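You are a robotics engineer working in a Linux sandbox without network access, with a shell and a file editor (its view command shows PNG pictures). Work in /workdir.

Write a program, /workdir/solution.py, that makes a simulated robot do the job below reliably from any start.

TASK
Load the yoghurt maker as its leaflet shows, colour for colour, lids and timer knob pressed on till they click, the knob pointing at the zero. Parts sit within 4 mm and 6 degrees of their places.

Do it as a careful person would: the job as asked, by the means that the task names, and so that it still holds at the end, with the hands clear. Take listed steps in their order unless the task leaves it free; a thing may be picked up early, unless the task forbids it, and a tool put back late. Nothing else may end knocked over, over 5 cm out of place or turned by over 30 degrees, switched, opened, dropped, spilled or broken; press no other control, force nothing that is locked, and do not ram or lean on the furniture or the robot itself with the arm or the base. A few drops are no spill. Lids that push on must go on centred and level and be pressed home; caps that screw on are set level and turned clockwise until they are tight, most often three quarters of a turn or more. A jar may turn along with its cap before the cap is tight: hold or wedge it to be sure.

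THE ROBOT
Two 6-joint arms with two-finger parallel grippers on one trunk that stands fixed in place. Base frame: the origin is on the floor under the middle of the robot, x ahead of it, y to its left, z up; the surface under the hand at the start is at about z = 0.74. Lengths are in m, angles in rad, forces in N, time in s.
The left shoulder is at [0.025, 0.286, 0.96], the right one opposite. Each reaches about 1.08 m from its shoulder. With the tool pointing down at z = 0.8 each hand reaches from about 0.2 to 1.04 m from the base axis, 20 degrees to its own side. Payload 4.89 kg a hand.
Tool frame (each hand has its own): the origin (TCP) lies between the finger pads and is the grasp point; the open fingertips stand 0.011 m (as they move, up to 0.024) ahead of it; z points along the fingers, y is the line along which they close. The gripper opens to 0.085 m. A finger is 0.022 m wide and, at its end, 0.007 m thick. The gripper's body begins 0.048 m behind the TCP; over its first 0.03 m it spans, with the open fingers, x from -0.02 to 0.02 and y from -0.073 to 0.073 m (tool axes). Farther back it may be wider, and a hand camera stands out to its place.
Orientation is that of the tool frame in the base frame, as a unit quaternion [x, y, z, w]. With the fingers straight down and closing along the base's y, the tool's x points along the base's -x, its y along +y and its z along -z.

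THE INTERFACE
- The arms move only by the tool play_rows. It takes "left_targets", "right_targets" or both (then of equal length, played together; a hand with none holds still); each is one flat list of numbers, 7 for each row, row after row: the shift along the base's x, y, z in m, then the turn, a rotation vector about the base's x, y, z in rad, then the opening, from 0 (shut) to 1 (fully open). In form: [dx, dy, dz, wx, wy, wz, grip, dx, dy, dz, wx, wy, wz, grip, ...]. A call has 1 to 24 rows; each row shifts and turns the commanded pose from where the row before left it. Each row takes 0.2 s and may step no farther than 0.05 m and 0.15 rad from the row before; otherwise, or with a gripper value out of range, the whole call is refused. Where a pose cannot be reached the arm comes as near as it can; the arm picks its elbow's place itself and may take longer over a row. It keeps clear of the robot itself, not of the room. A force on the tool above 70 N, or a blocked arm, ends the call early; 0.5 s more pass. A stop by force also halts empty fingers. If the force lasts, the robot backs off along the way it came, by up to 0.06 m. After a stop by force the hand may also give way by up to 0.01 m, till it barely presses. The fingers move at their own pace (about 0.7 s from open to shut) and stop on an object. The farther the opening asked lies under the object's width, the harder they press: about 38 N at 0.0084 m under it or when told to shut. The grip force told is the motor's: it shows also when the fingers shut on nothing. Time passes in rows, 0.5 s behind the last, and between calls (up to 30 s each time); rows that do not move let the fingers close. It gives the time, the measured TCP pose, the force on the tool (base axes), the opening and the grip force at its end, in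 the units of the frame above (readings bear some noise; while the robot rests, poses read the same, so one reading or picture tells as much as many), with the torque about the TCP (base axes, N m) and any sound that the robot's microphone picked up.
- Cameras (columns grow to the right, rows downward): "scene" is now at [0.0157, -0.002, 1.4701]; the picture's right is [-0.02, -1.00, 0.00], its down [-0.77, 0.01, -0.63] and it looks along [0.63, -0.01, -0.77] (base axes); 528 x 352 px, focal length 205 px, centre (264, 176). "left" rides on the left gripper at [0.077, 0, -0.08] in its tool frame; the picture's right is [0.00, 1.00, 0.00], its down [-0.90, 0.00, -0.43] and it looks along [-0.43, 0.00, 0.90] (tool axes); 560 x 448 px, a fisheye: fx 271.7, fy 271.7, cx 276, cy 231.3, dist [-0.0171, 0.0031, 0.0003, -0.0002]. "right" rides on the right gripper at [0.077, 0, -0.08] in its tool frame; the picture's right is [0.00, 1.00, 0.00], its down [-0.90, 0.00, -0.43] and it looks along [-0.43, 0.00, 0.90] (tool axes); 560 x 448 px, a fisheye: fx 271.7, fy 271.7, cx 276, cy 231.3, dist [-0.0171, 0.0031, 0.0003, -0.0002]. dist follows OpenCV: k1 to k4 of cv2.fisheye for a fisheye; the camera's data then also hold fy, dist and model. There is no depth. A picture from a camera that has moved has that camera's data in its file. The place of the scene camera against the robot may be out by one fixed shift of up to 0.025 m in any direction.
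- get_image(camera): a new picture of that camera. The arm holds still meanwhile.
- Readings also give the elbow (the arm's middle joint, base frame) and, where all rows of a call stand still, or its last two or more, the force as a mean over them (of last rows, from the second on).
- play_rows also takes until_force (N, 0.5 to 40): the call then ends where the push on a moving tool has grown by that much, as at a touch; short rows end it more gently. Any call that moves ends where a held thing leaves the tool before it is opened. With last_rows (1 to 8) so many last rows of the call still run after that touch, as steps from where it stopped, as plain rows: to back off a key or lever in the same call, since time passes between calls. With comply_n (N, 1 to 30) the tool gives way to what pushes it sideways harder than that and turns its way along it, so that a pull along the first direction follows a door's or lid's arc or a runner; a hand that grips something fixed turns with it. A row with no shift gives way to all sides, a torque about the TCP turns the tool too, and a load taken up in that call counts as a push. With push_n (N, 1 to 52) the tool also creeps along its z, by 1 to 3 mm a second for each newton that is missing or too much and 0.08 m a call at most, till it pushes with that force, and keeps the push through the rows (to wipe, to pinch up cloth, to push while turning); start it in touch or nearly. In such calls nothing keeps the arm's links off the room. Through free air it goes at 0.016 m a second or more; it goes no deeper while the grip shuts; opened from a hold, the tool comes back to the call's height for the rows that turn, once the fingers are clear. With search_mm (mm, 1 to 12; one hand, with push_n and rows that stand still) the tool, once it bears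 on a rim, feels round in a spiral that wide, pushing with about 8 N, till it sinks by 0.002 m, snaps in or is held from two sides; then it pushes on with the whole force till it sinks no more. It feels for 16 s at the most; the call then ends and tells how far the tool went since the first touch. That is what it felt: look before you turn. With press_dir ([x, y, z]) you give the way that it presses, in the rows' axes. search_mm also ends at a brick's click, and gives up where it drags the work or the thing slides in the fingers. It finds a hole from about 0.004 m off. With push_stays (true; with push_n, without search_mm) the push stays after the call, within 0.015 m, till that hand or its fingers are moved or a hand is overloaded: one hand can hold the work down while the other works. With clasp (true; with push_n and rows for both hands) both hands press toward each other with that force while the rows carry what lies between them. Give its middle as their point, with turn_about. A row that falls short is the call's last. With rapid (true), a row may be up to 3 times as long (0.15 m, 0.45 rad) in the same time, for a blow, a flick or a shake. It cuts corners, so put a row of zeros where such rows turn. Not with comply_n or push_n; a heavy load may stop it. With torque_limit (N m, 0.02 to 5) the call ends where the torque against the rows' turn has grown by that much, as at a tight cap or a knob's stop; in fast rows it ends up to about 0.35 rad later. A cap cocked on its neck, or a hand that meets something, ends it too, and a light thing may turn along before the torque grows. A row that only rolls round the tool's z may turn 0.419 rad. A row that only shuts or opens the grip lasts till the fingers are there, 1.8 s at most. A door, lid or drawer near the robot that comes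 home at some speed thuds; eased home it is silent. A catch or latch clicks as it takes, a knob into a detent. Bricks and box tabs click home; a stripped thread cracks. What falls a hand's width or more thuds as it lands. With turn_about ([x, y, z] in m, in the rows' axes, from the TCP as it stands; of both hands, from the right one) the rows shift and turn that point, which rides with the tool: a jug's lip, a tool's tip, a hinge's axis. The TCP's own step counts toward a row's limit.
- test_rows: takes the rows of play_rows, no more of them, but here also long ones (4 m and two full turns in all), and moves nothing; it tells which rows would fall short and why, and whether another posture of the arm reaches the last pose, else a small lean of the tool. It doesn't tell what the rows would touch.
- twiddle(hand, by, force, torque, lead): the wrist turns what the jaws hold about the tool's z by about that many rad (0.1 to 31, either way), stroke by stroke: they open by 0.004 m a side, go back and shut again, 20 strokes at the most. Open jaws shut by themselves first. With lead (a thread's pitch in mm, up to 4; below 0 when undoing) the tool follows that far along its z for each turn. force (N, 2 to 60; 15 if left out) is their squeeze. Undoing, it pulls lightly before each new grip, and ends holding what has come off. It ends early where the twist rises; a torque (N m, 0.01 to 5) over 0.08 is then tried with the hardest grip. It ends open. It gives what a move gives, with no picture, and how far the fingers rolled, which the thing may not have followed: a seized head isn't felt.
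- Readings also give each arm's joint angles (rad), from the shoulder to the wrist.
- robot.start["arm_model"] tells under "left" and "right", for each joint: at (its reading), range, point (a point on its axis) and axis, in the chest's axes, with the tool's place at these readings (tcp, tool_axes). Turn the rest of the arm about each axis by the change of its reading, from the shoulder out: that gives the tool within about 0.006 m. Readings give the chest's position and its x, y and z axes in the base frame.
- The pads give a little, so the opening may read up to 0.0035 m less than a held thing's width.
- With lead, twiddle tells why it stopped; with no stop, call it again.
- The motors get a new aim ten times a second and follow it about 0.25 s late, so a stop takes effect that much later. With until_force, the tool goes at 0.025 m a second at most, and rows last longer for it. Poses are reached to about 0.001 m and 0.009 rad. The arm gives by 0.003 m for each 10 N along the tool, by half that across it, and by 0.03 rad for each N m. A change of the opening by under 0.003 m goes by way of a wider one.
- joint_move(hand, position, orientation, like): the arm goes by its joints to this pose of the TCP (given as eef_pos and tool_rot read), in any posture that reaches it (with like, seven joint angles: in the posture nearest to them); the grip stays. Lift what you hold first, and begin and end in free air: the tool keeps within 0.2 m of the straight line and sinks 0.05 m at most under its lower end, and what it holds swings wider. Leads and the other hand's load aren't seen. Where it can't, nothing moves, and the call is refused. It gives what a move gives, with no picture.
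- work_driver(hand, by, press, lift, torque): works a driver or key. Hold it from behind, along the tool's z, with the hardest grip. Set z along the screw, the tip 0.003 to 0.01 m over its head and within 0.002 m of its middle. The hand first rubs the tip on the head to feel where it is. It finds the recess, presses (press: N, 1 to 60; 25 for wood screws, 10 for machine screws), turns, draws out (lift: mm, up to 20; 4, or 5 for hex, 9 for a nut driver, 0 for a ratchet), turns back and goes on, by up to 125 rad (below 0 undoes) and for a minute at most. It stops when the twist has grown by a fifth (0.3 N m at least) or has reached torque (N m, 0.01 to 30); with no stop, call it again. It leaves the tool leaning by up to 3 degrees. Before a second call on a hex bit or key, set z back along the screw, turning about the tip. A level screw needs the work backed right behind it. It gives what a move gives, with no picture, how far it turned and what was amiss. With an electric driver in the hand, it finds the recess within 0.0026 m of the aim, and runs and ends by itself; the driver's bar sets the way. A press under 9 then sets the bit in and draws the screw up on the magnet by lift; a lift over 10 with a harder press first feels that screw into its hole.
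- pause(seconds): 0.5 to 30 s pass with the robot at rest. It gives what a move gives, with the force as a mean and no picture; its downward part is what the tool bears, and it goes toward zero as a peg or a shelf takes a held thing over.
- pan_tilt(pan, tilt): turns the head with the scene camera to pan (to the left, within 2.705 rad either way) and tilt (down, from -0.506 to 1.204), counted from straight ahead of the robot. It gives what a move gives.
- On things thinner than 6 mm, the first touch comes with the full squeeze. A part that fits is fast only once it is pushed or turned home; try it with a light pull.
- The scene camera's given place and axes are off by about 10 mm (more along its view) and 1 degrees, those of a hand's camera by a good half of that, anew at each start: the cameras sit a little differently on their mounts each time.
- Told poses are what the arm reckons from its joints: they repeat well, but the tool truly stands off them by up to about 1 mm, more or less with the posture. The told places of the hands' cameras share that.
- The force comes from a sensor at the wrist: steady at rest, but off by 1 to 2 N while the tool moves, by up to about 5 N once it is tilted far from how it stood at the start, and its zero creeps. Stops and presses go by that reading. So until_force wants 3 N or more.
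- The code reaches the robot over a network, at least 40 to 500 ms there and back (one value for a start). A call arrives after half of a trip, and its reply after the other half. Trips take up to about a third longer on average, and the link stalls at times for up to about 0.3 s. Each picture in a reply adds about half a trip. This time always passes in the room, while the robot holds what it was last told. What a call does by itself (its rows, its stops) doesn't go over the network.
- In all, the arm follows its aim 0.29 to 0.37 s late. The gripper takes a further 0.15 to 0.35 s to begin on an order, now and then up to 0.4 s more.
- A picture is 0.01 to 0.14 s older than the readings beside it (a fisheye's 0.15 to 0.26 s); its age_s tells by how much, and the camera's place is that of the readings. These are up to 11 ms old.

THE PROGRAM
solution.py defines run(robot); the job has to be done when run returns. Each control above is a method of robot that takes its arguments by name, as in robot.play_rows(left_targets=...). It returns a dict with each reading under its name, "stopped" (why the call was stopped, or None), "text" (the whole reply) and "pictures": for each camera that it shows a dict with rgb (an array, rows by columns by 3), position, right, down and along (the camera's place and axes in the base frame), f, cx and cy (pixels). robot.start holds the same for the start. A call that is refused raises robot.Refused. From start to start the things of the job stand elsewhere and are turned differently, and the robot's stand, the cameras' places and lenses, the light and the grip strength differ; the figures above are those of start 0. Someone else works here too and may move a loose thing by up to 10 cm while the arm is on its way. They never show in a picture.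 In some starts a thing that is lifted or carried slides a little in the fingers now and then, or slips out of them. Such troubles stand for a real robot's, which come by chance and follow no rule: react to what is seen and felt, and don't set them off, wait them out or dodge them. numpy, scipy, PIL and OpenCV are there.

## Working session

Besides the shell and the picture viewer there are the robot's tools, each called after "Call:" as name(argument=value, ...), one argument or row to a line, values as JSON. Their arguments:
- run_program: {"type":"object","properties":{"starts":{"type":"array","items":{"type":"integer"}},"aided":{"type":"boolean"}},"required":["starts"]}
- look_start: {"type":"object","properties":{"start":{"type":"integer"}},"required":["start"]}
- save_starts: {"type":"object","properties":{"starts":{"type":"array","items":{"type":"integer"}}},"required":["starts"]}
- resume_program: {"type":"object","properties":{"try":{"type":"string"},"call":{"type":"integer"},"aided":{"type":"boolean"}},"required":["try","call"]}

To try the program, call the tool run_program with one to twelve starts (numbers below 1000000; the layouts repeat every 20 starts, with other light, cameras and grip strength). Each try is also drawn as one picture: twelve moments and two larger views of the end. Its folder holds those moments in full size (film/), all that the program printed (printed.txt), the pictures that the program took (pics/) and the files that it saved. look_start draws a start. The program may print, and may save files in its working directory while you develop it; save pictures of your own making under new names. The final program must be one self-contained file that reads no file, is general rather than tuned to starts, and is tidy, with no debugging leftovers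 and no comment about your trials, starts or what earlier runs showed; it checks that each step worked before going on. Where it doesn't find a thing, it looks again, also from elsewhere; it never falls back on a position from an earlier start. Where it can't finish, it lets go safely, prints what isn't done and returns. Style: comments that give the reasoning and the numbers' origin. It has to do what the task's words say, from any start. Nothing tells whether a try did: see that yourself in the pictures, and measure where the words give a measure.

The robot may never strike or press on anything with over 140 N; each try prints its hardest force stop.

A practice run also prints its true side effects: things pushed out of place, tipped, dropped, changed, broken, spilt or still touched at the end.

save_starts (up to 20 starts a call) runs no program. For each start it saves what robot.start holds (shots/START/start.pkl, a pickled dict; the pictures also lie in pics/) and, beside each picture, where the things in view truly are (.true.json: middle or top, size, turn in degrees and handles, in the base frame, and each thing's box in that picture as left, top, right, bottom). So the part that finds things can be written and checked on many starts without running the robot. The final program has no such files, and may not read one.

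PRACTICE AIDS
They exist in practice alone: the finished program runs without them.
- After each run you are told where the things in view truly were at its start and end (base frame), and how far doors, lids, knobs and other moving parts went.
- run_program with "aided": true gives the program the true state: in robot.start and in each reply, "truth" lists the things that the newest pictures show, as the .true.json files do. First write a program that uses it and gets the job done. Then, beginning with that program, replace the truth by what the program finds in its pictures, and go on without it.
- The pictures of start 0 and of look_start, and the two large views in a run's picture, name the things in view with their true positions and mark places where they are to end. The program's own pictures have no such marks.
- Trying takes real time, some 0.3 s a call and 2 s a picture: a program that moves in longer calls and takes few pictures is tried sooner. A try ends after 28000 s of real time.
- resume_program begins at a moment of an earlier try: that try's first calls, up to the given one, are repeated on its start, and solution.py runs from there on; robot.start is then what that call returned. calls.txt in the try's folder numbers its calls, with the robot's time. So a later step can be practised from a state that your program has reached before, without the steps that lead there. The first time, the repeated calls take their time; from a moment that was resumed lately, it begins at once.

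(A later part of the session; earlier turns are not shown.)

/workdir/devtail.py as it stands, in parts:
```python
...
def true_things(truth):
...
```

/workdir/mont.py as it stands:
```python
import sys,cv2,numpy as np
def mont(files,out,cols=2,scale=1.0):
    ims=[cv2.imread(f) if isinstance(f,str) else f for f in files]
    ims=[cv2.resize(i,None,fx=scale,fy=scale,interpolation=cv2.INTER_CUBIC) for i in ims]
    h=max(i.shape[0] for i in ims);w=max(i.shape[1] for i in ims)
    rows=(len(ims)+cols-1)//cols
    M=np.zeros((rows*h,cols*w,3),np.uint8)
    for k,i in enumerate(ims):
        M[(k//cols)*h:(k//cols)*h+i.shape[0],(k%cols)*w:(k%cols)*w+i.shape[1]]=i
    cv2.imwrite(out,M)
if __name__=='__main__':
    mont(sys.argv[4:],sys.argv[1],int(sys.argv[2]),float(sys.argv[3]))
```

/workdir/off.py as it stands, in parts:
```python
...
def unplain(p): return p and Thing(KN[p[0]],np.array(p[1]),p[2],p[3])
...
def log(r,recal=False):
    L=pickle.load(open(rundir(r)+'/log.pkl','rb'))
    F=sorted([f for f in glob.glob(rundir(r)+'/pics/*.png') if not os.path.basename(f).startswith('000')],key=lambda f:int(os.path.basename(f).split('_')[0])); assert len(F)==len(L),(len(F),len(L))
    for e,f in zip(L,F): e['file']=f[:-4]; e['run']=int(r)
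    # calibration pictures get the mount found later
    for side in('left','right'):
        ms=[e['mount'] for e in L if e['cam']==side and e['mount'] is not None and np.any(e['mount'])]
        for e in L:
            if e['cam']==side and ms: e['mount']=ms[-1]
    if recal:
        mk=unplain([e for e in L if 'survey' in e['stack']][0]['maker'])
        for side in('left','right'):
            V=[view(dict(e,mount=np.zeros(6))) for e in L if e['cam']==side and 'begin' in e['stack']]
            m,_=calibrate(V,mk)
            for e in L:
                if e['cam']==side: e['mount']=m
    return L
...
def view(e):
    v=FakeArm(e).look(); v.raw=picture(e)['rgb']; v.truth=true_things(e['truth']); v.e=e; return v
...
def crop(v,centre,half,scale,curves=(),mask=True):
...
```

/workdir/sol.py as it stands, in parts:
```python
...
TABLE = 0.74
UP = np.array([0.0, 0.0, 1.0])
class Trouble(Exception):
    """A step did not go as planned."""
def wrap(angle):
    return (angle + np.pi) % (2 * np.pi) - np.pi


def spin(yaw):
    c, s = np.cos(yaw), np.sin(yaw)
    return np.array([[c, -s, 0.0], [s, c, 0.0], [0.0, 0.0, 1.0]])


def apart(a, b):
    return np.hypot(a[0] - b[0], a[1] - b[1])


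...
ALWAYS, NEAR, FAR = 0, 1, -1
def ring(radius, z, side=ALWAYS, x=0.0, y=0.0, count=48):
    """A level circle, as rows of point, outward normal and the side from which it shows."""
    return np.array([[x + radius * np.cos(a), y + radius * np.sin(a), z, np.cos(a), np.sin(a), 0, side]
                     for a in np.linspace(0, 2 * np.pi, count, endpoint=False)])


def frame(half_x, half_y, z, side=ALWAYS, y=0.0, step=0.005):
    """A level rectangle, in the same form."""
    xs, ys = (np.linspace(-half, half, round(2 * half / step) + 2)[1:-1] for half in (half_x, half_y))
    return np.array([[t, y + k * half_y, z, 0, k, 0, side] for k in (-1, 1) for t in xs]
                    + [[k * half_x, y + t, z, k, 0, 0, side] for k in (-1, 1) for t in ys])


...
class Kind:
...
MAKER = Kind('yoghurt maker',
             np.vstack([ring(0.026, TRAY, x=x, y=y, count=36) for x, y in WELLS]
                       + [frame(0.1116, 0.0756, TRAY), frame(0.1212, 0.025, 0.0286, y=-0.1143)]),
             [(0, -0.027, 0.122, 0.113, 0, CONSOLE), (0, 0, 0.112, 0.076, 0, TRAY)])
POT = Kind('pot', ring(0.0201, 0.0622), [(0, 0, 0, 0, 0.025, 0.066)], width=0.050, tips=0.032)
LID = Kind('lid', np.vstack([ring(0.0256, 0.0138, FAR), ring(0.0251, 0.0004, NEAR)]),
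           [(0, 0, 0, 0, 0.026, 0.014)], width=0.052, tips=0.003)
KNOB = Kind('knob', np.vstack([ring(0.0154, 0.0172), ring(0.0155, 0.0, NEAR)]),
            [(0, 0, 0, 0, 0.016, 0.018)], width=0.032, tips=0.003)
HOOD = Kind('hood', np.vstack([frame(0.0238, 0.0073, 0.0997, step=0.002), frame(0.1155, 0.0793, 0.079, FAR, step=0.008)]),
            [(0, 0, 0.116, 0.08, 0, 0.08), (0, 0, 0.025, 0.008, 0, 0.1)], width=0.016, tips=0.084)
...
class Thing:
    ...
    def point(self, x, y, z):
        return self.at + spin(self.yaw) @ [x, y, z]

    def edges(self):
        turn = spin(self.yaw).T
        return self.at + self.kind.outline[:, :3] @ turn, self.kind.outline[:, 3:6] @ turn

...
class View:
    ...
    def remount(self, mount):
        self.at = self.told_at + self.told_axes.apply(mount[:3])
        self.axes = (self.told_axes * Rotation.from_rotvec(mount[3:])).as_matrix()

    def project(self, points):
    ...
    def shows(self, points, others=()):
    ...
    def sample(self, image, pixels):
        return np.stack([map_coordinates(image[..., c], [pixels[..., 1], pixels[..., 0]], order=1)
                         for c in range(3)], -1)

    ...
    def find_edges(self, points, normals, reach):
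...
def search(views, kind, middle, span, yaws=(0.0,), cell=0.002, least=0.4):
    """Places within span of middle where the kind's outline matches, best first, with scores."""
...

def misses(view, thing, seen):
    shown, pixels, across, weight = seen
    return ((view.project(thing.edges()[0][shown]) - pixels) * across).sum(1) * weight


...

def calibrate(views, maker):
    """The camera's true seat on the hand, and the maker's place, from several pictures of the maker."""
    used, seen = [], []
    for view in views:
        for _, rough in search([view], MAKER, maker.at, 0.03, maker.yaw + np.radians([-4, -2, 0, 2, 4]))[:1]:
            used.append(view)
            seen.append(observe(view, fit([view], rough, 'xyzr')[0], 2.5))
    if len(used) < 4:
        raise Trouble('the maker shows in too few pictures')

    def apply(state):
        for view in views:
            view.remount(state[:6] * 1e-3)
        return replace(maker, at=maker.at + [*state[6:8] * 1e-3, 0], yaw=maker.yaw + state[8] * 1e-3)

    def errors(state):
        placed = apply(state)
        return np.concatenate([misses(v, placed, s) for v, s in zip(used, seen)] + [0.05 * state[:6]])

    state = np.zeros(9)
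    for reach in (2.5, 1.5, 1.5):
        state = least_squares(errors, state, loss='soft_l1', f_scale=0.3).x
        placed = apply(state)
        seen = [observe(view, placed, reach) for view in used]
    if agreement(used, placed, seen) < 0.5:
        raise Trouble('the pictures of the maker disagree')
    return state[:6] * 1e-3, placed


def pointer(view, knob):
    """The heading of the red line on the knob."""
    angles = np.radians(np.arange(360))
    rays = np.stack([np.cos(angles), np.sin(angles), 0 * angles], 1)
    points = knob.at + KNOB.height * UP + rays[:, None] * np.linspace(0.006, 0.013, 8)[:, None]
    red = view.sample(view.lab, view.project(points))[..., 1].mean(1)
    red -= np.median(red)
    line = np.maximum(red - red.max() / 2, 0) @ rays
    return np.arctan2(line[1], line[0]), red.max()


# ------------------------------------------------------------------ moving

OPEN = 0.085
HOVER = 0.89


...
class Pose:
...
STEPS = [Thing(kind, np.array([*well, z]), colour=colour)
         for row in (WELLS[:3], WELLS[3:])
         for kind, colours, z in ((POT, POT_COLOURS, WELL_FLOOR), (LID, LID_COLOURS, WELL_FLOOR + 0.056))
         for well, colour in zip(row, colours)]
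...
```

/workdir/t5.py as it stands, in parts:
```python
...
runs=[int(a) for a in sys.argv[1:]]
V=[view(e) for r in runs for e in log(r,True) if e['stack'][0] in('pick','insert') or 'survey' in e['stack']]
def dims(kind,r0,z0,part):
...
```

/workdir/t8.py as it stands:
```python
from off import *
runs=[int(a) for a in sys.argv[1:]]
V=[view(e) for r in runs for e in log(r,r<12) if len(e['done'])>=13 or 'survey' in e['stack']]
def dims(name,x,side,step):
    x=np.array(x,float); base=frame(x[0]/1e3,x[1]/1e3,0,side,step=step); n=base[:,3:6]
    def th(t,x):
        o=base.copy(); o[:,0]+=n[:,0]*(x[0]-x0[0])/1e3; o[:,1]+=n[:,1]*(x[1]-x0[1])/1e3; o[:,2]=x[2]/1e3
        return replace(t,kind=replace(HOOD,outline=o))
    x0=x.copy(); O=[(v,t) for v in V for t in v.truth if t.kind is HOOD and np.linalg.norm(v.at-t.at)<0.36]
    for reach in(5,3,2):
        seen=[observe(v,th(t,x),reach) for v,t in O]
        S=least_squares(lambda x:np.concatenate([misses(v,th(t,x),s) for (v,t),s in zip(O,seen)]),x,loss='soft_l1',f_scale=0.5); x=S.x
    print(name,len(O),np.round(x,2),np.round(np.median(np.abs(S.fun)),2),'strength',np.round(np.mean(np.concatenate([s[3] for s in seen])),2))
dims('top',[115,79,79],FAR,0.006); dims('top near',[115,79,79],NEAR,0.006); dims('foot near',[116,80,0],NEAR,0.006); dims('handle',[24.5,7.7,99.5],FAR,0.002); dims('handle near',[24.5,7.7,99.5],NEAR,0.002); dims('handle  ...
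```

```bash
cd /workdir; sed -i "s#^def rundir(r).*#def rundir(r): a,b=str(r).split('.'); return f'/workdir/runs/{int(a):03d}_start{b}'#; s/e\['run'\]=int(r)/e['run']=r/" off.py; for r in 7 11 18; do echo "== $r"; grep -B8 'RECOVER' runs/012_start$r/trace.txt | cut -c1-330 | sed 's/the force on the tool changed by as much as was asked.*//' ; done; grep -h 'odd' runs/012*/trace.txt | sort | uniq -c; grep -c search_mm runs/012*/trace.txt
```

```text
== 7
207 l travel/insert/do rows=1 [] pos=[0.751, -0.0845, 0.8897] F=[-0.1, -0.9, -1.0] gap=0.0493 38.6  
   # refind white pot prior-true [-1.  0.  6.] est-true None tilt 0
   # VISION FAIL
   # maker change [-0.9 -1.4  0. ] -0.1deg est-true [-1.1 -0.   0. ] 0.2deg
209 l insert/do/do rows=2 [] pos=[0.7498, -0.0862, 0.8892] F=[0.1, -0.6, -1.1] gap=0.0493 39.0  
210 l insert/do/do rows=6 [('until_force', 6)] pos=[0.7496, -0.0854, 0.8395] F=[-0.1, -0.8, -1.7] gap=0.0493 38.6  
211 l insert/do/do rows=12 [('until_force', 5)] pos=[0.7492, -0.0855, 0.8205] F=[0.3, -0.5, 0.7] gap=0.0493 39.3 stopped in row 9 (left hand): 
212 l insert/do/do rows=2 [('push_n', 10), ('search_mm', 6), ('press_dir', [0, 0, -1])] pos=[0.7487, -0.0843, 0.8201] F=[0.1, -3.0, 6.7] gap=0.0493 39.0  
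   # RECOVER
== 11
   # survey 14
   # ===== 0 pink pot
61 l grip/pick/do rows=1 [] pos=[0.8012, 0.0848, 0.9709] F=[-0.5, -0.4, 0.2] gap=0.0645 0.0  
62 l travel/pick/do rows=20 [] pos=[0.4763, 0.0871, 0.89] F=[0.1, -0.2, -0.3] gap=0.0645 0.1  
   # refind pink pot prior-true [0. 0. 0.] est-true [1.4 0.8 0. ] tilt 0
64 l pick/do/do rows=2 [] pos=[0.4773, 0.0873, 0.8898] F=[-0.3, -0.4, 0.2] gap=0.0645 0.1  
65 l pick/do/do rows=11 [('until_force', 6)] pos=[0.4774, 0.088, 0.7924] F=[-0.1, -0.5, 0.1] gap=0.0645 0.1  
   # refind pink pot prior-true [-59.6 -40.2   0. ] est-true None tilt 0
   # RECOVER
--
97 r travel/insert/do rows=15 [] pos=[0.6649, 0.1014, 0.8905] F=[0.5, 0.2, -1.6] gap=0.0493 33.9  
   # refind pink pot prior-true [-0.3  0.9  5.6] est-true None tilt 0
   # VISION FAIL
   # maker change [0.1 0.  0. ] -0.0deg est-true [0.7 0.8 0. ] 0.1deg
99 r insert/do/do rows=2 [] pos=[0.6648, 0.1023, 0.8904] F=[0.0, 0.3, -1.6] gap=0.0493 33.8  
100 r insert/do/do rows=7 [('until_force', 6)] pos=[0.6649, 0.1025, 0.8402] F=[0.2, 0.5, -0.7] gap=0.0493 33.5  
101 r insert/do/do rows=12 [('until_force', 5)] pos=[0.6652, 0.1027, 0.8191] F=[1.2, 0.0, 1.1] gap=0.0493 34.1 stopped in row 10 (right hand): 
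102 r insert/do/do rows=2 [('push_n', 10), ('search_mm', 6), ('press_dir', [0, 0, -1])] pos=[0.6629, 0.0995, 0.8193] F=[-0.6, -0.5, 1.1] gap=0.0493 34.0 stopped in row 2 (right hand): it sank and bears again, or is held from two sides; the commanded pose is now the measured one 
   # RECOVER
== 18
171 l travel/insert/do rows=1 [] pos=[0.4711, 0.1022, 0.8903] F=[0.6, 0.1, -2.1] gap=0.0493 42.4  
   # refind pink pot prior-true [-0.4  0.6  5.5] est-true None tilt 0
   # VISION FAIL
   # maker change [ 0.3 -0.3  0. ] 0.0deg est-true [ 0.9 -0.   0. ] 0.2deg
173 l insert/do/do rows=2 [] pos=[0.4712, 0.1023, 0.8905] F=[0.8, 0.4, -1.3] gap=0.0493 42.7  
174 l insert/do/do rows=7 [('until_force', 6)] pos=[0.4716, 0.1024, 0.8399] F=[0.0, -0.1, -1.2] gap=0.0493 42.7  
175 l insert/do/do rows=12 [('until_force', 5)] pos=[0.4715, 0.1027, 0.8195] F=[0.5, 0.2, 0.2] gap=0.0493 42.8 stopped in row 10 (left hand): 
176 l insert/do/do rows=2 [('push_n', 10), ('search_mm', 6), ('press_dir', [0, 0, -1])] pos=[0.4697, 0.1001, 0.8198] F=[0.5, 0.6, 0.5] gap=0.0493 43.1 stopped in row 2 (left hand): it sank and bears again, or is held from two sides; the commanded pose is now the measured one 
   # RECOVER
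--
232 l travel/insert/do rows=24 [] pos=[0.4699, 0.0305, 0.8898] F=[0.3, 1.5, -1.3] gap=0.0493 42.4  
   # refind brown pot prior-true [-0.1 -0.5  7.5] est-true None tilt 0
   # VISION FAIL
   # maker change [0.9 0.3 0. ] 0.1deg est-true [0.9 0.1 0. ] 0.0deg
234 l insert/do/do rows=2 [] pos=[0.4699, 0.0306, 0.8898] F=[0.1, 1.1, -1.6] gap=0.0493 42.4  
235 l insert/do/do rows=7 [('until_force', 6)] pos=[0.4704, 0.0296, 0.8392] F=[0.6, -0.3, -0.6] gap=0.0493 42.6  
236 l insert/do/do rows=12 [('until_force', 5)] pos=[0.4704, 0.0295, 0.8209] F=[1.2, -0.7, 0.8] gap=0.0493 42.7 stopped in row 9 (left hand): 
237 l insert/do/do rows=2 [('push_n', 10), ('search_mm', 6), ('press_dir', [0, 0, -1])] pos=[0.4671, 0.0304, 0.8214] F=[0.4, -0.6, -1.9] gap=0.0493 43.3 stopped in row 2 (left hand): it sank and bears again, or is held from two sides; the commanded pose is now the measured one 
   # RECOVER
runs/012_start0/trace.txt:0
runs/012_start1/trace.txt:0
runs/012_start11/trace.txt:1
runs/012_start16/trace.txt:0
runs/012_start18/trace.txt:3
runs/012_start19/trace.txt:0
runs/012_start7/trace.txt:1
runs/012_start9/trace.txt:2
```

```bash
cd /workdir; cat > t9.py <<'E'
from off import *
R=['12.%d'%s for s in (7,16,1,11,0,9,18,19)]
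ims=[]
for r in R:
    L=log(r)
    for e in L:
        if e['load'] and e['stack'][0]=='insert':
            h=unplain(e['load']); T=[t for t in true_things(e['truth']) if t.kind is h.kind]
            if not T: print(r,'no truth',h); continue
            t=min(T,key=lambda t:np.linalg.norm(t.at-h.at)); d=(t.at-h.at)@spin(e['pose'][1])*1000
            if np.abs(d).max()>1.8 or t.tilt>1: print(r,e['n'],h,np.round(d,1),t.tilt,e['gap'])
        if e['stack'][0]=='begin' and e['cam']!='scene':
            v=view(e); lf=[t for t in e['truth']['things'] if 'maker leaflet' in t['name']] if isinstance(e['truth'],dict) else [t for t in e['truth'] if 'maker leaflet' in t['name']]
            m=unplain(e['maker']); c=np.array(lf[0]['centre']) if lf else m.point(0,0.415,0.133); a=np.radians(lf[0]['yaw']) if lf else m.yaw
            X,Y=np.meshgrid(np.linspace(-0.22,0.22,480),np.linspace(0.15,-0.15,330))
            P=c+(np.stack([X,Y*0.44-0.03,Y*0.9],-1))@spin(a).T
            ims.append(cv2.remap(v.raw[...,::-1].copy(),v.project(P).astype(np.float32),None,cv2.INTER_CUBIC))
mont(ims,'v/a.png',4,0.9)
E
python3 t9.py
```

```text
12.7 208 white pot [ 0.  1. -6.] 0 0.0493
12.11 98 pink pot [-0.9  0.  -5.6] 0 0.0493
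12.18 172 pink pot [-0.7  0.2 -5.5] 0 0.0493
12.18 233 brown pot [-0.5 -0.3 -7.5] 0 0.0493
```

View /workdir/v/a.png

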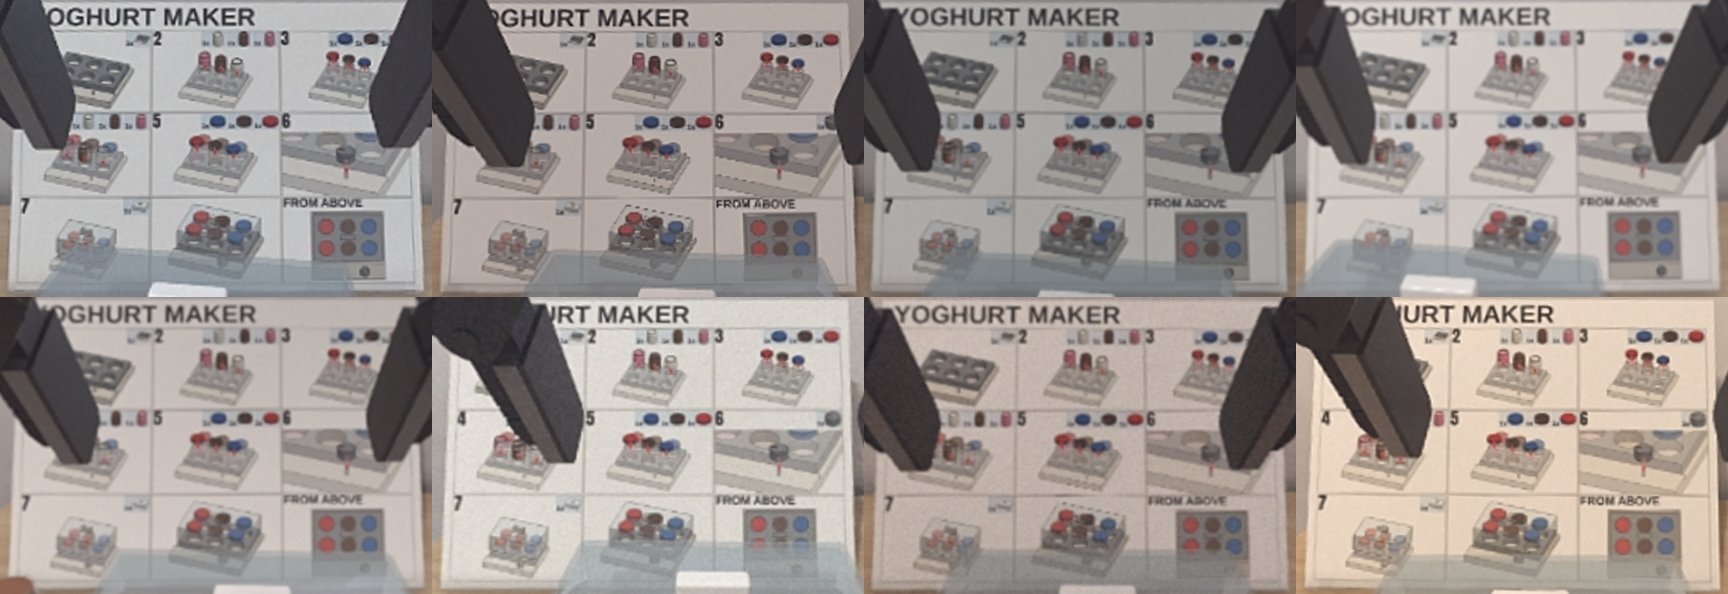

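```bash
cd /workdir; R="12.7 12.16 12.1 12.11 12.0 12.9 12.18 12.19"; sed -i 's/runs=\[int(a) for a in sys.argv\[1:\]\]/runs=sys.argv[1:]/; s/log(r,True)/log(r)/; s/log(r,r<12)/log(r)/' t5.py t8.py; sed -i "s/^dims('top'.*/dims('top',[115,79,79],FAR,0.006); dims('handle',[24.5,7.7,99.5],FAR,0.002); dims('handle near',[24.5,7.7,99.5],NEAR,0.002); dims('handle foot',[24,7,80],NEAR,0.002)/" t8.py; python3 t5.py $R; python3 t8.py $R
for k in knob hood; do grep -h "refind $k" runs/012*/trace.txt | sed 's/.*est-true//' | tr '\n' ';' | sed 's/ tilt 0//g; s/  */ /g'; echo; done
```

```text
top 61 [115.65  79.59  76.77] 0.46 strength 0.82
handle 61 [24.19  7.54 98.79] 0.55 strength 0.91
handle near 61 [24.67  7.03 97.62] 0.5 strength 0.92
handle foot 61 [24.12  6.81 77.94] 0.41 strength 0.76
 [ 0.2 -0.1 0. ] 1.0deg; [-0.6 -0.1 0. ] -2.6deg; [-0.3 -0.3 0. ] 2.1deg; None; [0.3 0.2 0. ] 2.3deg; [-0.2 0.9 0. ] 1.9deg; [ 0.4 -0.3 0.1] 2.4deg; [ 0. -0.1 -1. ] -2.5deg; [ 0.1 -0.5 0. ] -2.0deg; [-0. -0.3 0. ] -2.2deg; [-0.1 0.5 0. ] 2.1deg; [0.5 0.2 0. ] 3.4deg; [ 0.2 -0.2 0. ] 2.8deg tilt 1; [-0. 0.2 -1. ] -1.4deg; [-0.5 -0.1 0. ] 2.1deg; [ 0.4 -0. 0. ] -1.9deg; [0.2 0.8 0. ] 2.4deg; [0.5 0.7 0. ] 4.1deg; [0.3 0.5 0. ] 2.4deg; [ 0.3 0.6 -1. ] -0.4deg; [-0.5 -0.2 0. ] -0.8deg; [-0.4 -0.5 0. ] 0.2deg; [-0.4 0.6 0. ] -0.2deg; None; [ 0.4 -0.4 0.3] 2.1deg; [-0.8 -0.5 -1. ] -3.4deg; [-0.6 -0.5 0. ] 2.2deg; None; [-0.4 -0.6 0.1] 1.5deg tilt 1; [-1.4 0.1 -1. ] -3.9deg; [-0.6 -0. 0. ] -3.8deg; None; [ 0.6 -0. 0. ] -1.4deg; [ 0.7 -0.1 0. ] 2.7deg; [-0.2 -0.1 0.4] 3.8deg; [-0.5 -0.2 -1. ] -4.3deg; [ 0.4 -1.1 0. ] 1.8deg; [-0.1 -1. 0. ] 4.3deg; [-0.5 0.1 0. ] 2.0deg; [-0.4 0.3 0. ] 3.8deg; [0.1 0.1 0.5] 2.5deg tilt 1; [-0.6 -0.8 -1. ] -4.9deg;
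 [ 0.1 -0.1 0. ] 0.2deg; None; [-0. -0.4 0. ] -0.4deg; [0.5 0.4 0. ] 0.3deg; [-0.4 0.2 0. ] 0.1deg; None; [-0.7 -1.6 0.4] -0.0deg tilt 1; [ 0.7 -0.5 0. ] 0.1deg; [-0. 0.8 0. ] -0.2deg; None; [-0.1 -0.7 -0.5] 0.4deg tilt 1; [0.6 0.6 0. ] 0.2deg; [-0.6 0.1 0. ] -0.1deg; None; [-0.6 -0.2 -0.6] 0.5deg; [0. 0.3 0. ] 0.4deg; [-1. -0.5 0. ] 0.2deg; None; None tilt 1; [-0.2 -0.4 0. ] -0.4deg; [ 0.5 -0.2 0. ] -0.1deg; [ 0.7 -0.4 0. ] -0.1deg; [1.2 0.4 0.1] -0.1deg tilt 1; [0.1 0.4 0. ] -0.2deg; [-0.6 -0.5 0. ] -0.1deg; [ 0.1 -1.1 0. ] 0.3deg; [-0.8 -1.1 0. ] 0.5deg; [-0.2 -0.9 0. ] 0.2deg;bash:  2867 Killed                     python3 t5.py $R
```

```bash
cd /workdir; R="12.7 12.16 12.1 12.11 12.0 12.9 12.18 12.19"; cat > t10.py <<'E'
from off import *
R=sys.argv[1:]
def sel(kind):
    out=[]
    for r in R:
        for e in log(r):
            if e['stack'][0] in('pick','insert'):
                T=[t for t in true_things(e['truth']) if t.kind is kind and apart(t.at,e['pose'][0])<0.02 and e['pose'][0][2]-t.at[2]<0.2]
                if T and e['stack'][0]=='pick': out.append((e,T[0]))
    return out
def dims(O,kind,r0,z0,part):
    obs=[]
    for v,t in O:
        Rr=ring(r0,z0); c=np.array([*t.at[:2],TABLE]); P=Rr[:,:3]+c; N=Rr[:,3:6]
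        f=((v.at-P)*N).sum(1)/np.linalg.norm(v.at-P,axis=1)
        ok=v.shows(P)&({'far':f<0.02,'near':f>0.02,'all':f<9}[part])
        if ok.sum()>5: obs.append([v,c,N[ok],None])
    x=np.array([r0,z0])*1e3
    for reach in(4,3,2):
        for o in obs: o[3]=o[0].find_edges(o[1]+o[2]*x[0]/1e3+UP*x[1]/1e3,o[2],reach)
        f=lambda x:np.concatenate([((v.project(c+N*x[0]/1e3+UP*x[1]/1e3)-s[0])*s[1]).sum(1)*s[2] for v,c,N,s in obs])
        S=least_squares(f,x,loss='soft_l1',f_scale=1); x=S.x
    print(kind.name,part,len(obs),np.round(x,2),np.round(np.median(np.abs(S.fun)),2),'strength',np.round(np.mean(np.concatenate([o[3][2] for o in obs])),2))
for kind,tests in((LID,[(0.0256,0.0138,'far'),(0.0251,0.0004,'near')]),(POT,[(0.02,0.062,'all'),(0.02,0.062,'far'),(0.02,0.062,'near')]),(KNOB,[(0.0154,0.0172,'far'),(0.0154,0.0172,'near'),(0.0155,0,'near')])):
    O=[(view(e),t) for e,t in sel(kind)[:110]]
    for a in tests: dims(O,kind,*a)
ims=[crop(v,t.at+UP*0.012,50,3,[(t.edges()[0][::2],(0,255,0))],False) for v,t in O if v.at[2]<0.9]
mont(ims[:15],'v/a.png',5)
E
python3 t10.py $R
```

```text
lid far 108 [25.7  13.57] 0.49 strength 0.97
lid near 97 [25.42  0.11] 0.53 strength 0.92
pot all 103 [19.98 62.49] 0.57 strength 0.84
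pot far 103 [20.18 62.23] 0.57 strength 0.9
pot near 103 [20.11 62.88] 0.58 strength 0.75
knob far 27 [15.28 17.5 ] 0.5 strength 0.94
knob near 21 [15.58 16.34] 0.53 strength 0.86
knob near 21 [14.02 -2.61] 0.38 strength 0.57
```

View /workdir/v/a.png

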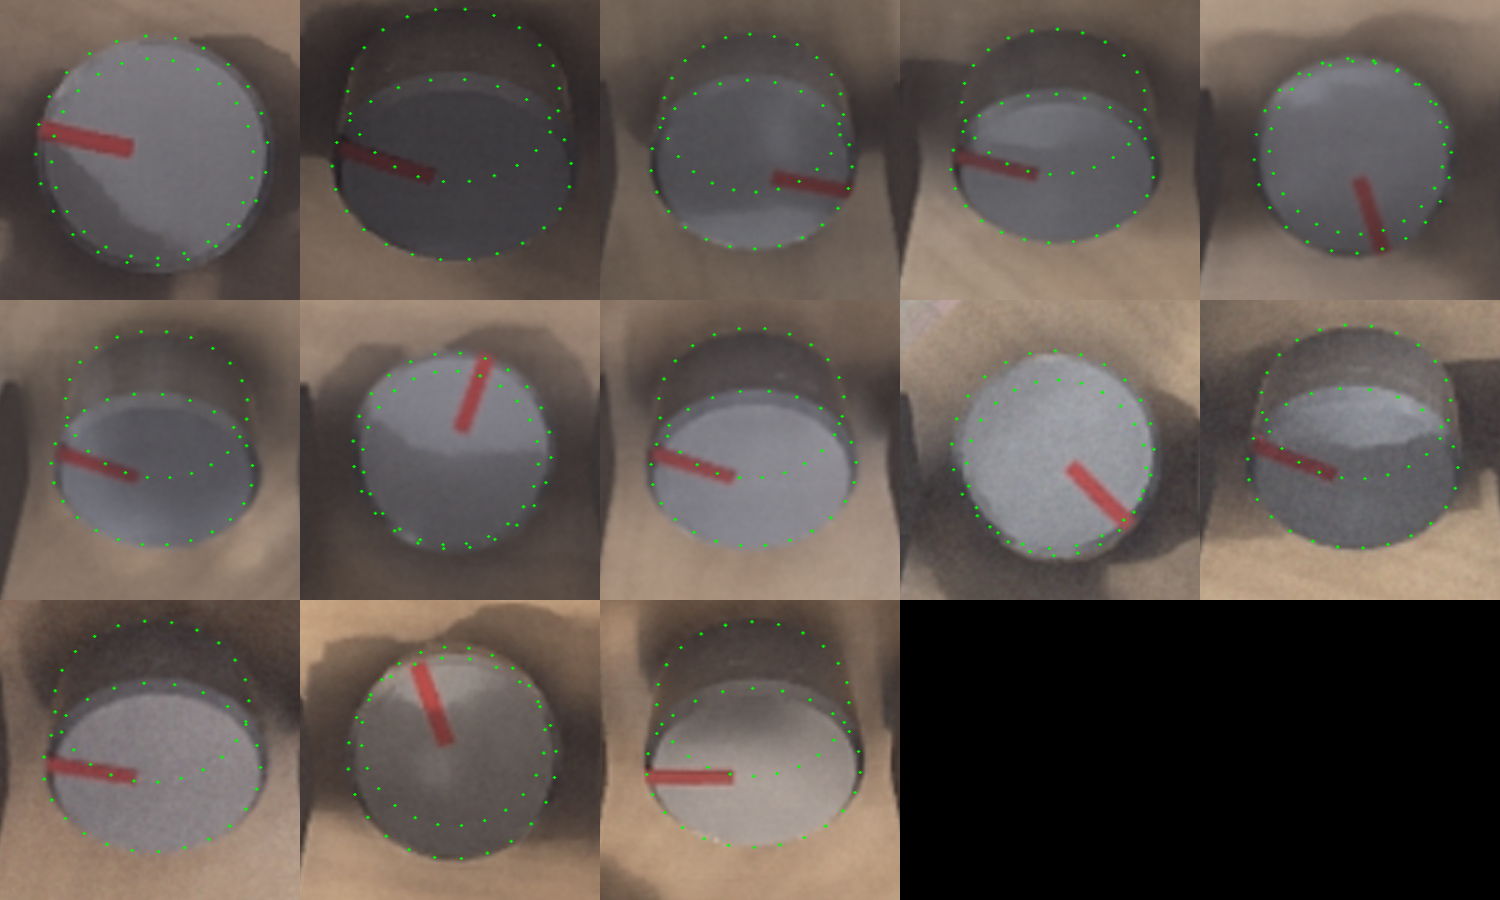

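```bash
cd /workdir; python3 - <<'E'
s=open('sol.py').read()
s=s.replace("POT = Kind('pot', ring(0.0201, 0.0622)","POT = Kind('pot', ring(0.020, 0.0625)")
s=s.replace("ring(0.0256, 0.0138, FAR), ring(0.0251, 0.0004, NEAR)","ring(0.0257, 0.0136, FAR), ring(0.0254, 0.0001, NEAR)")
s=s.replace("ring(0.0154, 0.0172), ring(0.0155, 0.0, NEAR)","ring(0.0154, 0.0172), ring(0.0158, 0.0005, NEAR)")
s=s.replace("frame(0.0238, 0.0073, 0.0997, step=0.002), frame(0.1155, 0.0793, 0.079, FAR, step=0.008)","frame(0.0243, 0.0075, 0.0987, step=0.002), frame(0.1156, 0.0796, 0.077, FAR, step=0.008)")
a=s.index("def misses("); b=s.index("def calibrate(")
s=s[:a]+'''class Trace:
    """The edges that one picture shows near a thing's outline."""

    def __init__(self, view, thing, reach, others=()):
        points, normals = thing.edges()
        sight = view.at - points
        distance = np.linalg.norm(sight, axis=1)
        right_side = thing.kind.outline[:, 6] * ((sight * normals).sum(1) / distance - 0.02) >= 0
        self.view, self.shown = view, right_side & view.shows(points, others)
        self.zoom = max(1, 0.18 / np.median(distance))
        self.pixels, self.across, self.weight = view.find_edges(
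            points[self.shown], normals[self.shown], reach * self.zoom)

    def misses(self, thing):
        pixels = self.view.project(thing.edges()[0][self.shown])
        return ((pixels - self.pixels) * self.across).sum(1) * self.weight / self.zoom

    def hits(self, thing):
        return self.weight[np.abs(self.misses(thing)) < 0.8 * self.weight].sum()


def agreement(traces, thing):
    shown = sum(trace.shown.sum() for trace in traces)
    return sum(trace.hits(thing) for trace in traces) / max(shown, 0.2 * len(thing.kind.outline))


def fit(views, thing, free='xy', others=()):
    """The thing moved to where its outline lies on the pictures' edges, and the share that does."""
    basis = np.eye(4)[['xyzr'.index(c) for c in free]] * [1e-3, 1e-3, 1e-3, 1e-2]

    def moved(change):
        step = change @ basis
        return replace(thing, at=thing.at + step[:3], yaw=thing.yaw + step[3])

    change = np.zeros(len(free))
    for reach in (3.5, 2.5, 2):
        traces = [Trace(view, moved(change), reach, others) for view in views]
        change = least_squares(lambda c: np.concatenate([t.misses(moved(c)) for t in traces] + [0.1 * c]),
                               change, loss='soft_l1', f_scale=0.3).x
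    return moved(change), agreement(traces, moved(change))


def locate(view, thing, span, drops=(0.0,)):
    """The thing as the picture shows it within span of where it is thought to be, and the share that fits."""
    yaws = thing.yaw + np.radians(np.arange(-6, 7, 1.5)) if thing.kind is HOOD else (thing.yaw,)
    free = 'xy' + 'z' * (len(drops) > 1) + 'r' * (len(yaws) > 1)
    fits = [fit([view], replace(rough, colour=thing.colour), free) for drop in drops
            for _, rough in search([view], thing.kind, thing.at - drop * UP, span, yaws, 0.001, 0.1)[:2]]
    return max(fits, key=lambda item: item[1], default=(thing, 0.0))


'''+s[b:]
a=s.index("    used, seen = [], []"); b=s.index("def pointer(")
s=s[:a]+'''    traces = []
    for view in views:
        for _, rough in search([view], MAKER, maker.at, 0.03, maker.yaw + np.radians([-4, -2, 0, 2, 4]))[:1]:
            traces.append(Trace(view, fit([view], rough, 'xyzr')[0], 2.5))
    if len(traces) < 4:
        raise Trouble('the maker shows in too few pictures')

    def apply(state):
        for view in views:
            view.remount(state[:6] * 1e-3)
        return replace(maker, at=maker.at + [*state[6:8] * 1e-3, 0], yaw=maker.yaw + state[8] * 1e-3)

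    def errors(state):
        placed = apply(state)
        return np.concatenate([trace.misses(placed) for trace in traces] + [0.05 * state[:6]])

    state = np.zeros(9)
    for _ in range(3):
        state = least_squares(errors, state, loss='soft_l1', f_scale=0.3).x
        placed = apply(state)
        traces = [Trace(trace.view, placed, 2) for trace in traces]
    if agreement(traces, placed) < 0.5:
        raise Trouble('the pictures of the maker disagree')
    return state[:6] * 1e-3, placed


'''+s[b:]
a=s.index("def pointer("); b=s.index("# ------------------------------------------------------------------ moving")
s=s[:a]+'''def pointer(view, knob):
    """The heading of the red bar on the knob, and how much redder than the knob it is."""
    ticks = np.linspace(-0.014, 0.014, 113)
    flat = np.dstack(np.meshgrid(ticks, ticks, [0.0])).reshape(-1, 3)
    flat = flat[np.linalg.norm(flat, axis=1) < 0.014]
    rgb = view.sample(view.rgb, view.project(knob.at + 0.0185 * UP + flat))
    red = (rgb[:, 0] - rgb[:, 1]) / (rgb.sum(1) + 0.05)
    red -= np.median(red)
    strength = np.percentile(red, 98)
    weight = np.clip(red / strength - 0.5, 0, 0.3) + 1e-9
    axis = np.linalg.eigh(np.cov(flat.T, aweights=weight))[1][:, -1]
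    axis *= np.sign(weight @ flat @ axis)
    return np.arctan2(axis[1], axis[0]), strength


'''+s[b:]
open('sol.py','w').write(s)
E
cat > ev1.py <<'E'
from off import *
import collections
from multiprocessing import Pool
def one(r):
    rng=np.random.default_rng(0); out=[]
    for e in log(r):
        if e['stack'][0] not in('pick','insert'): continue
        p=Pose(*e['pose']); T=[t for t in true_things(e['truth']) if t.kind is not MAKER]
        if e['load']: kind=unplain(e['load']).kind; ph='held'
        elif e['stack'][0]=='insert': kind=STEPS[e['done'][-1]].kind; ph='after'
        else:
            t=min(map(unplain,e['loose']),key=lambda t:apart(t.at,p.at)); kind=t.kind; ph='hover' if p.at[2]>0.88 else 'grasp'
        C=[t for t in T if t.kind is kind and apart(t.at,p.at)<0.02]
        v=view(e)
        if not C:
            out.append((kind.name,ph+'-absent',np.zeros(3),locate(v,t,0.008)[1],0,0,r,e['n'])); continue
        t=C[0]
        if ph=='held': prior=unplain(e['load']); f,sh=locate(v,prior,0.007,(0,0.004,0.008,0.012))
        else: f,sh=locate(v,replace(t,at=t.at+[*rng.uniform(-.003,.003,2),0]),0.008)
        a=0;st=0
        if kind is KNOB: y,st=pointer(v,f); a=np.degrees(wrap(y-t.yaw))
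        if kind is HOOD: a=np.degrees(wrap(2*(f.yaw-t.yaw))/2)
        out.append((kind.name,ph,(f.at-t.at)@spin(p.yaw)*1000,sh,a,st,r,e['n']))
        if ph in('hover','grasp'):
            g=replace(t,at=t.at+spin(p.yaw)@[-0.045,0.0,0])
            if min(apart(g.at,o.at) for o in T if o is not t)>0.05 and kind is not HOOD: out.append((kind.name,ph+'-empty',np.zeros(3),locate(v,g,0.008)[1],0,0,r,e['n']))
    return out
if __name__=='__main__':
    cv2.setNumThreads(1)
    O=sum(Pool(2).map(one,sys.argv[1:]),[]); G=collections.defaultdict(list)
    for o in O: G[o[:2]].append(o)
    np.set_printoptions(precision=1,suppress=True)
    for k in sorted(G):
        g=G[k]; D=np.array([o[2] for o in g]); S=np.array([o[3] for o in g]); A=np.array([o[4] for o in g]); w=g[np.abs(D).max(1).argmax()]; l=g[S.argmin()]
        if '-' in k[1]: print(k,len(g),'share max %.2f'%S.max(),g[S.argmax()][6:]); continue
        print(k,len(g),'mean',D.mean(0),'sd',D.std(0),'max',np.abs(D).max(0),w[6:],'share min %.2f med %.2f'%(S.min(),np.median(S)),l[6:],('ang %.1f±%.1f max %.1f'%(A.mean(),A.std(),np.abs(A).max())) if A.any() else '', 'red %.2f'%min(o[5] for o in g) if k[0]=='knob' else '')
E
export OMP_NUM_THREADS=1 OPENBLAS_NUM_THREADS=1; time python3 ev1.py 12.7 12.16 12.1 12.11 12.0 12.9 12.18 12.19
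```

```text
('hood', 'after') 7 mean [-0.2  0.3  0. ] sd [0.4 0.5 0. ] max [0.7 0.9 0. ] ('12.11', 419) share min 0.58 med 0.78 ('12.18', 384) ang -0.0±0.1 max 0.3 
('hood', 'grasp') 7 mean [-0.1  0.4  0. ] sd [0.3 0.4 0. ] max [0.6 0.9 0. ] ('12.11', 409) share min 0.56 med 0.66 ('12.11', 409) ang 0.1±0.2 max 0.4 
('hood', 'held') 7 mean [ 0.   0.4 -1.3] sd [1.4 1.1 1.3] max [3.4 2.2 3. ] ('12.18', 378) share min 0.70 med 0.76 ('12.11', 413) ang -0.0±0.4 max 0.7 
('hood', 'hover') 7 mean [-0.5  0.2  0. ] sd [0.4 0.5 0. ] max [0.9 1.  0. ] ('12.18', 370) share min 0.68 med 0.72 ('12.16', 324) ang 0.0±0.2 max 0.4 
('knob', 'after') 7 mean [ 0.1 -0.1  0. ] sd [0.6 0.1 0. ] max [1.  0.4 0. ] ('12.11', 400) share min 0.50 med 0.63 ('12.16', 318) ang 0.0±0.2 max 0.4 red 0.16
('knob', 'grasp') 13 mean [0.2 0.2 0. ] sd [0.4 0.4 0. ] max [0.9 0.9 0. ] ('12.9', 281) share min 0.47 med 0.52 ('12.18', 356) ang -0.0±0.3 max 0.5 red 0.14
('knob', 'grasp-absent') 1 share max 0.00 ('12.0', 288)
('knob', 'grasp-empty') 13 share max 0.17 ('12.16', 308)
('knob', 'held') 7 mean [-0.   0.3  0.4] sd [0.2 0.3 0.3] max [0.4 0.6 0.7] ('12.16', 312) share min 0.63 med 0.68 ('12.0', 326) ang 0.0±0.4 max 0.7 red 0.13
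('knob', 'hover') 14 mean [0.  0.1 0. ] sd [0.4 0.4 0. ] max [1.1 0.8 0. ] ('12.9', 278) share min 0.62 med 0.84 ('12.19', 298) ang -0.5±0.5 max 1.6 red 0.14
('knob', 'hover-empty') 14 share max 0.00 ('12.16', 293)
('lid', 'after') 45 mean [-0.3  0.2  0. ] sd [0.3 0.5 0. ] max [1.3 1.3 0. ] ('12.7', 144) share min 0.51 med 0.90 ('12.18', 332)  
('lid', 'grasp') 54 mean [-0.   0.4  0. ] sd [0.5 0.4 0. ] max [1.1 1.1 0. ] ('12.1', 133) share min 0.77 med 0.95 ('12.18', 321)  
('lid', 'grasp-empty') 53 share max 0.20 ('12.19', 221)
('lid', 'held') 45 mean [-0.2  0.3  0. ] sd [0.4 0.4 0.4] max [1.2 1.3 0.8] ('12.18', 137) share min 0.85 med 1.00 ('12.9', 239)  
('lid', 'hover') 54 mean [-0.   0.2  0. ] sd [0.5 0.4 0. ] max [1.3 1.4 0. ] ('12.19', 132) share min 0.81 med 0.96 ('12.0', 219)  
('lid', 'hover-empty') 53 share max 0.23 ('12.1', 114)
('pot', 'after') 47 mean [-0.1  0.3  0. ] sd [0.7 0.5 0. ] max [2.2 1.2 0. ] ('12.7', 92) share min 0.54 med 0.85 ('12.19', 93)  
('pot', 'grasp') 51 mean [0.  0.5 0. ] sd [0.6 0.5 0. ] max [1.3 1.7 0. ] ('12.0', 100) share min 0.52 med 0.83 ('12.11', 168)  
('pot', 'grasp-absent') 1 share max 0.21 ('12.11', 66)
('pot', 'grasp-empty') 44 share max 0.27 ('12.11', 152)
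('pot', 'held') 51 mean [ 1.4  0.3 -1.1] sd [1.9 0.6 1.2] max [4.5 1.9 3.7] ('12.19', 71) share min 0.60 med 0.75 ('12.1', 170)  
('pot', 'hover') 52 mean [-0.   0.4  0. ] sd [0.7 0.6 0. ] max [2.1 1.8 0. ] ('12.18', 80) share min 0.39 med 0.92 ('12.18', 225)  
('pot', 'hover-empty') 45 share max 0.25 ('12.11', 149)
real	0m16.641s
user	0m28.775s
sys	0m1.540s
```

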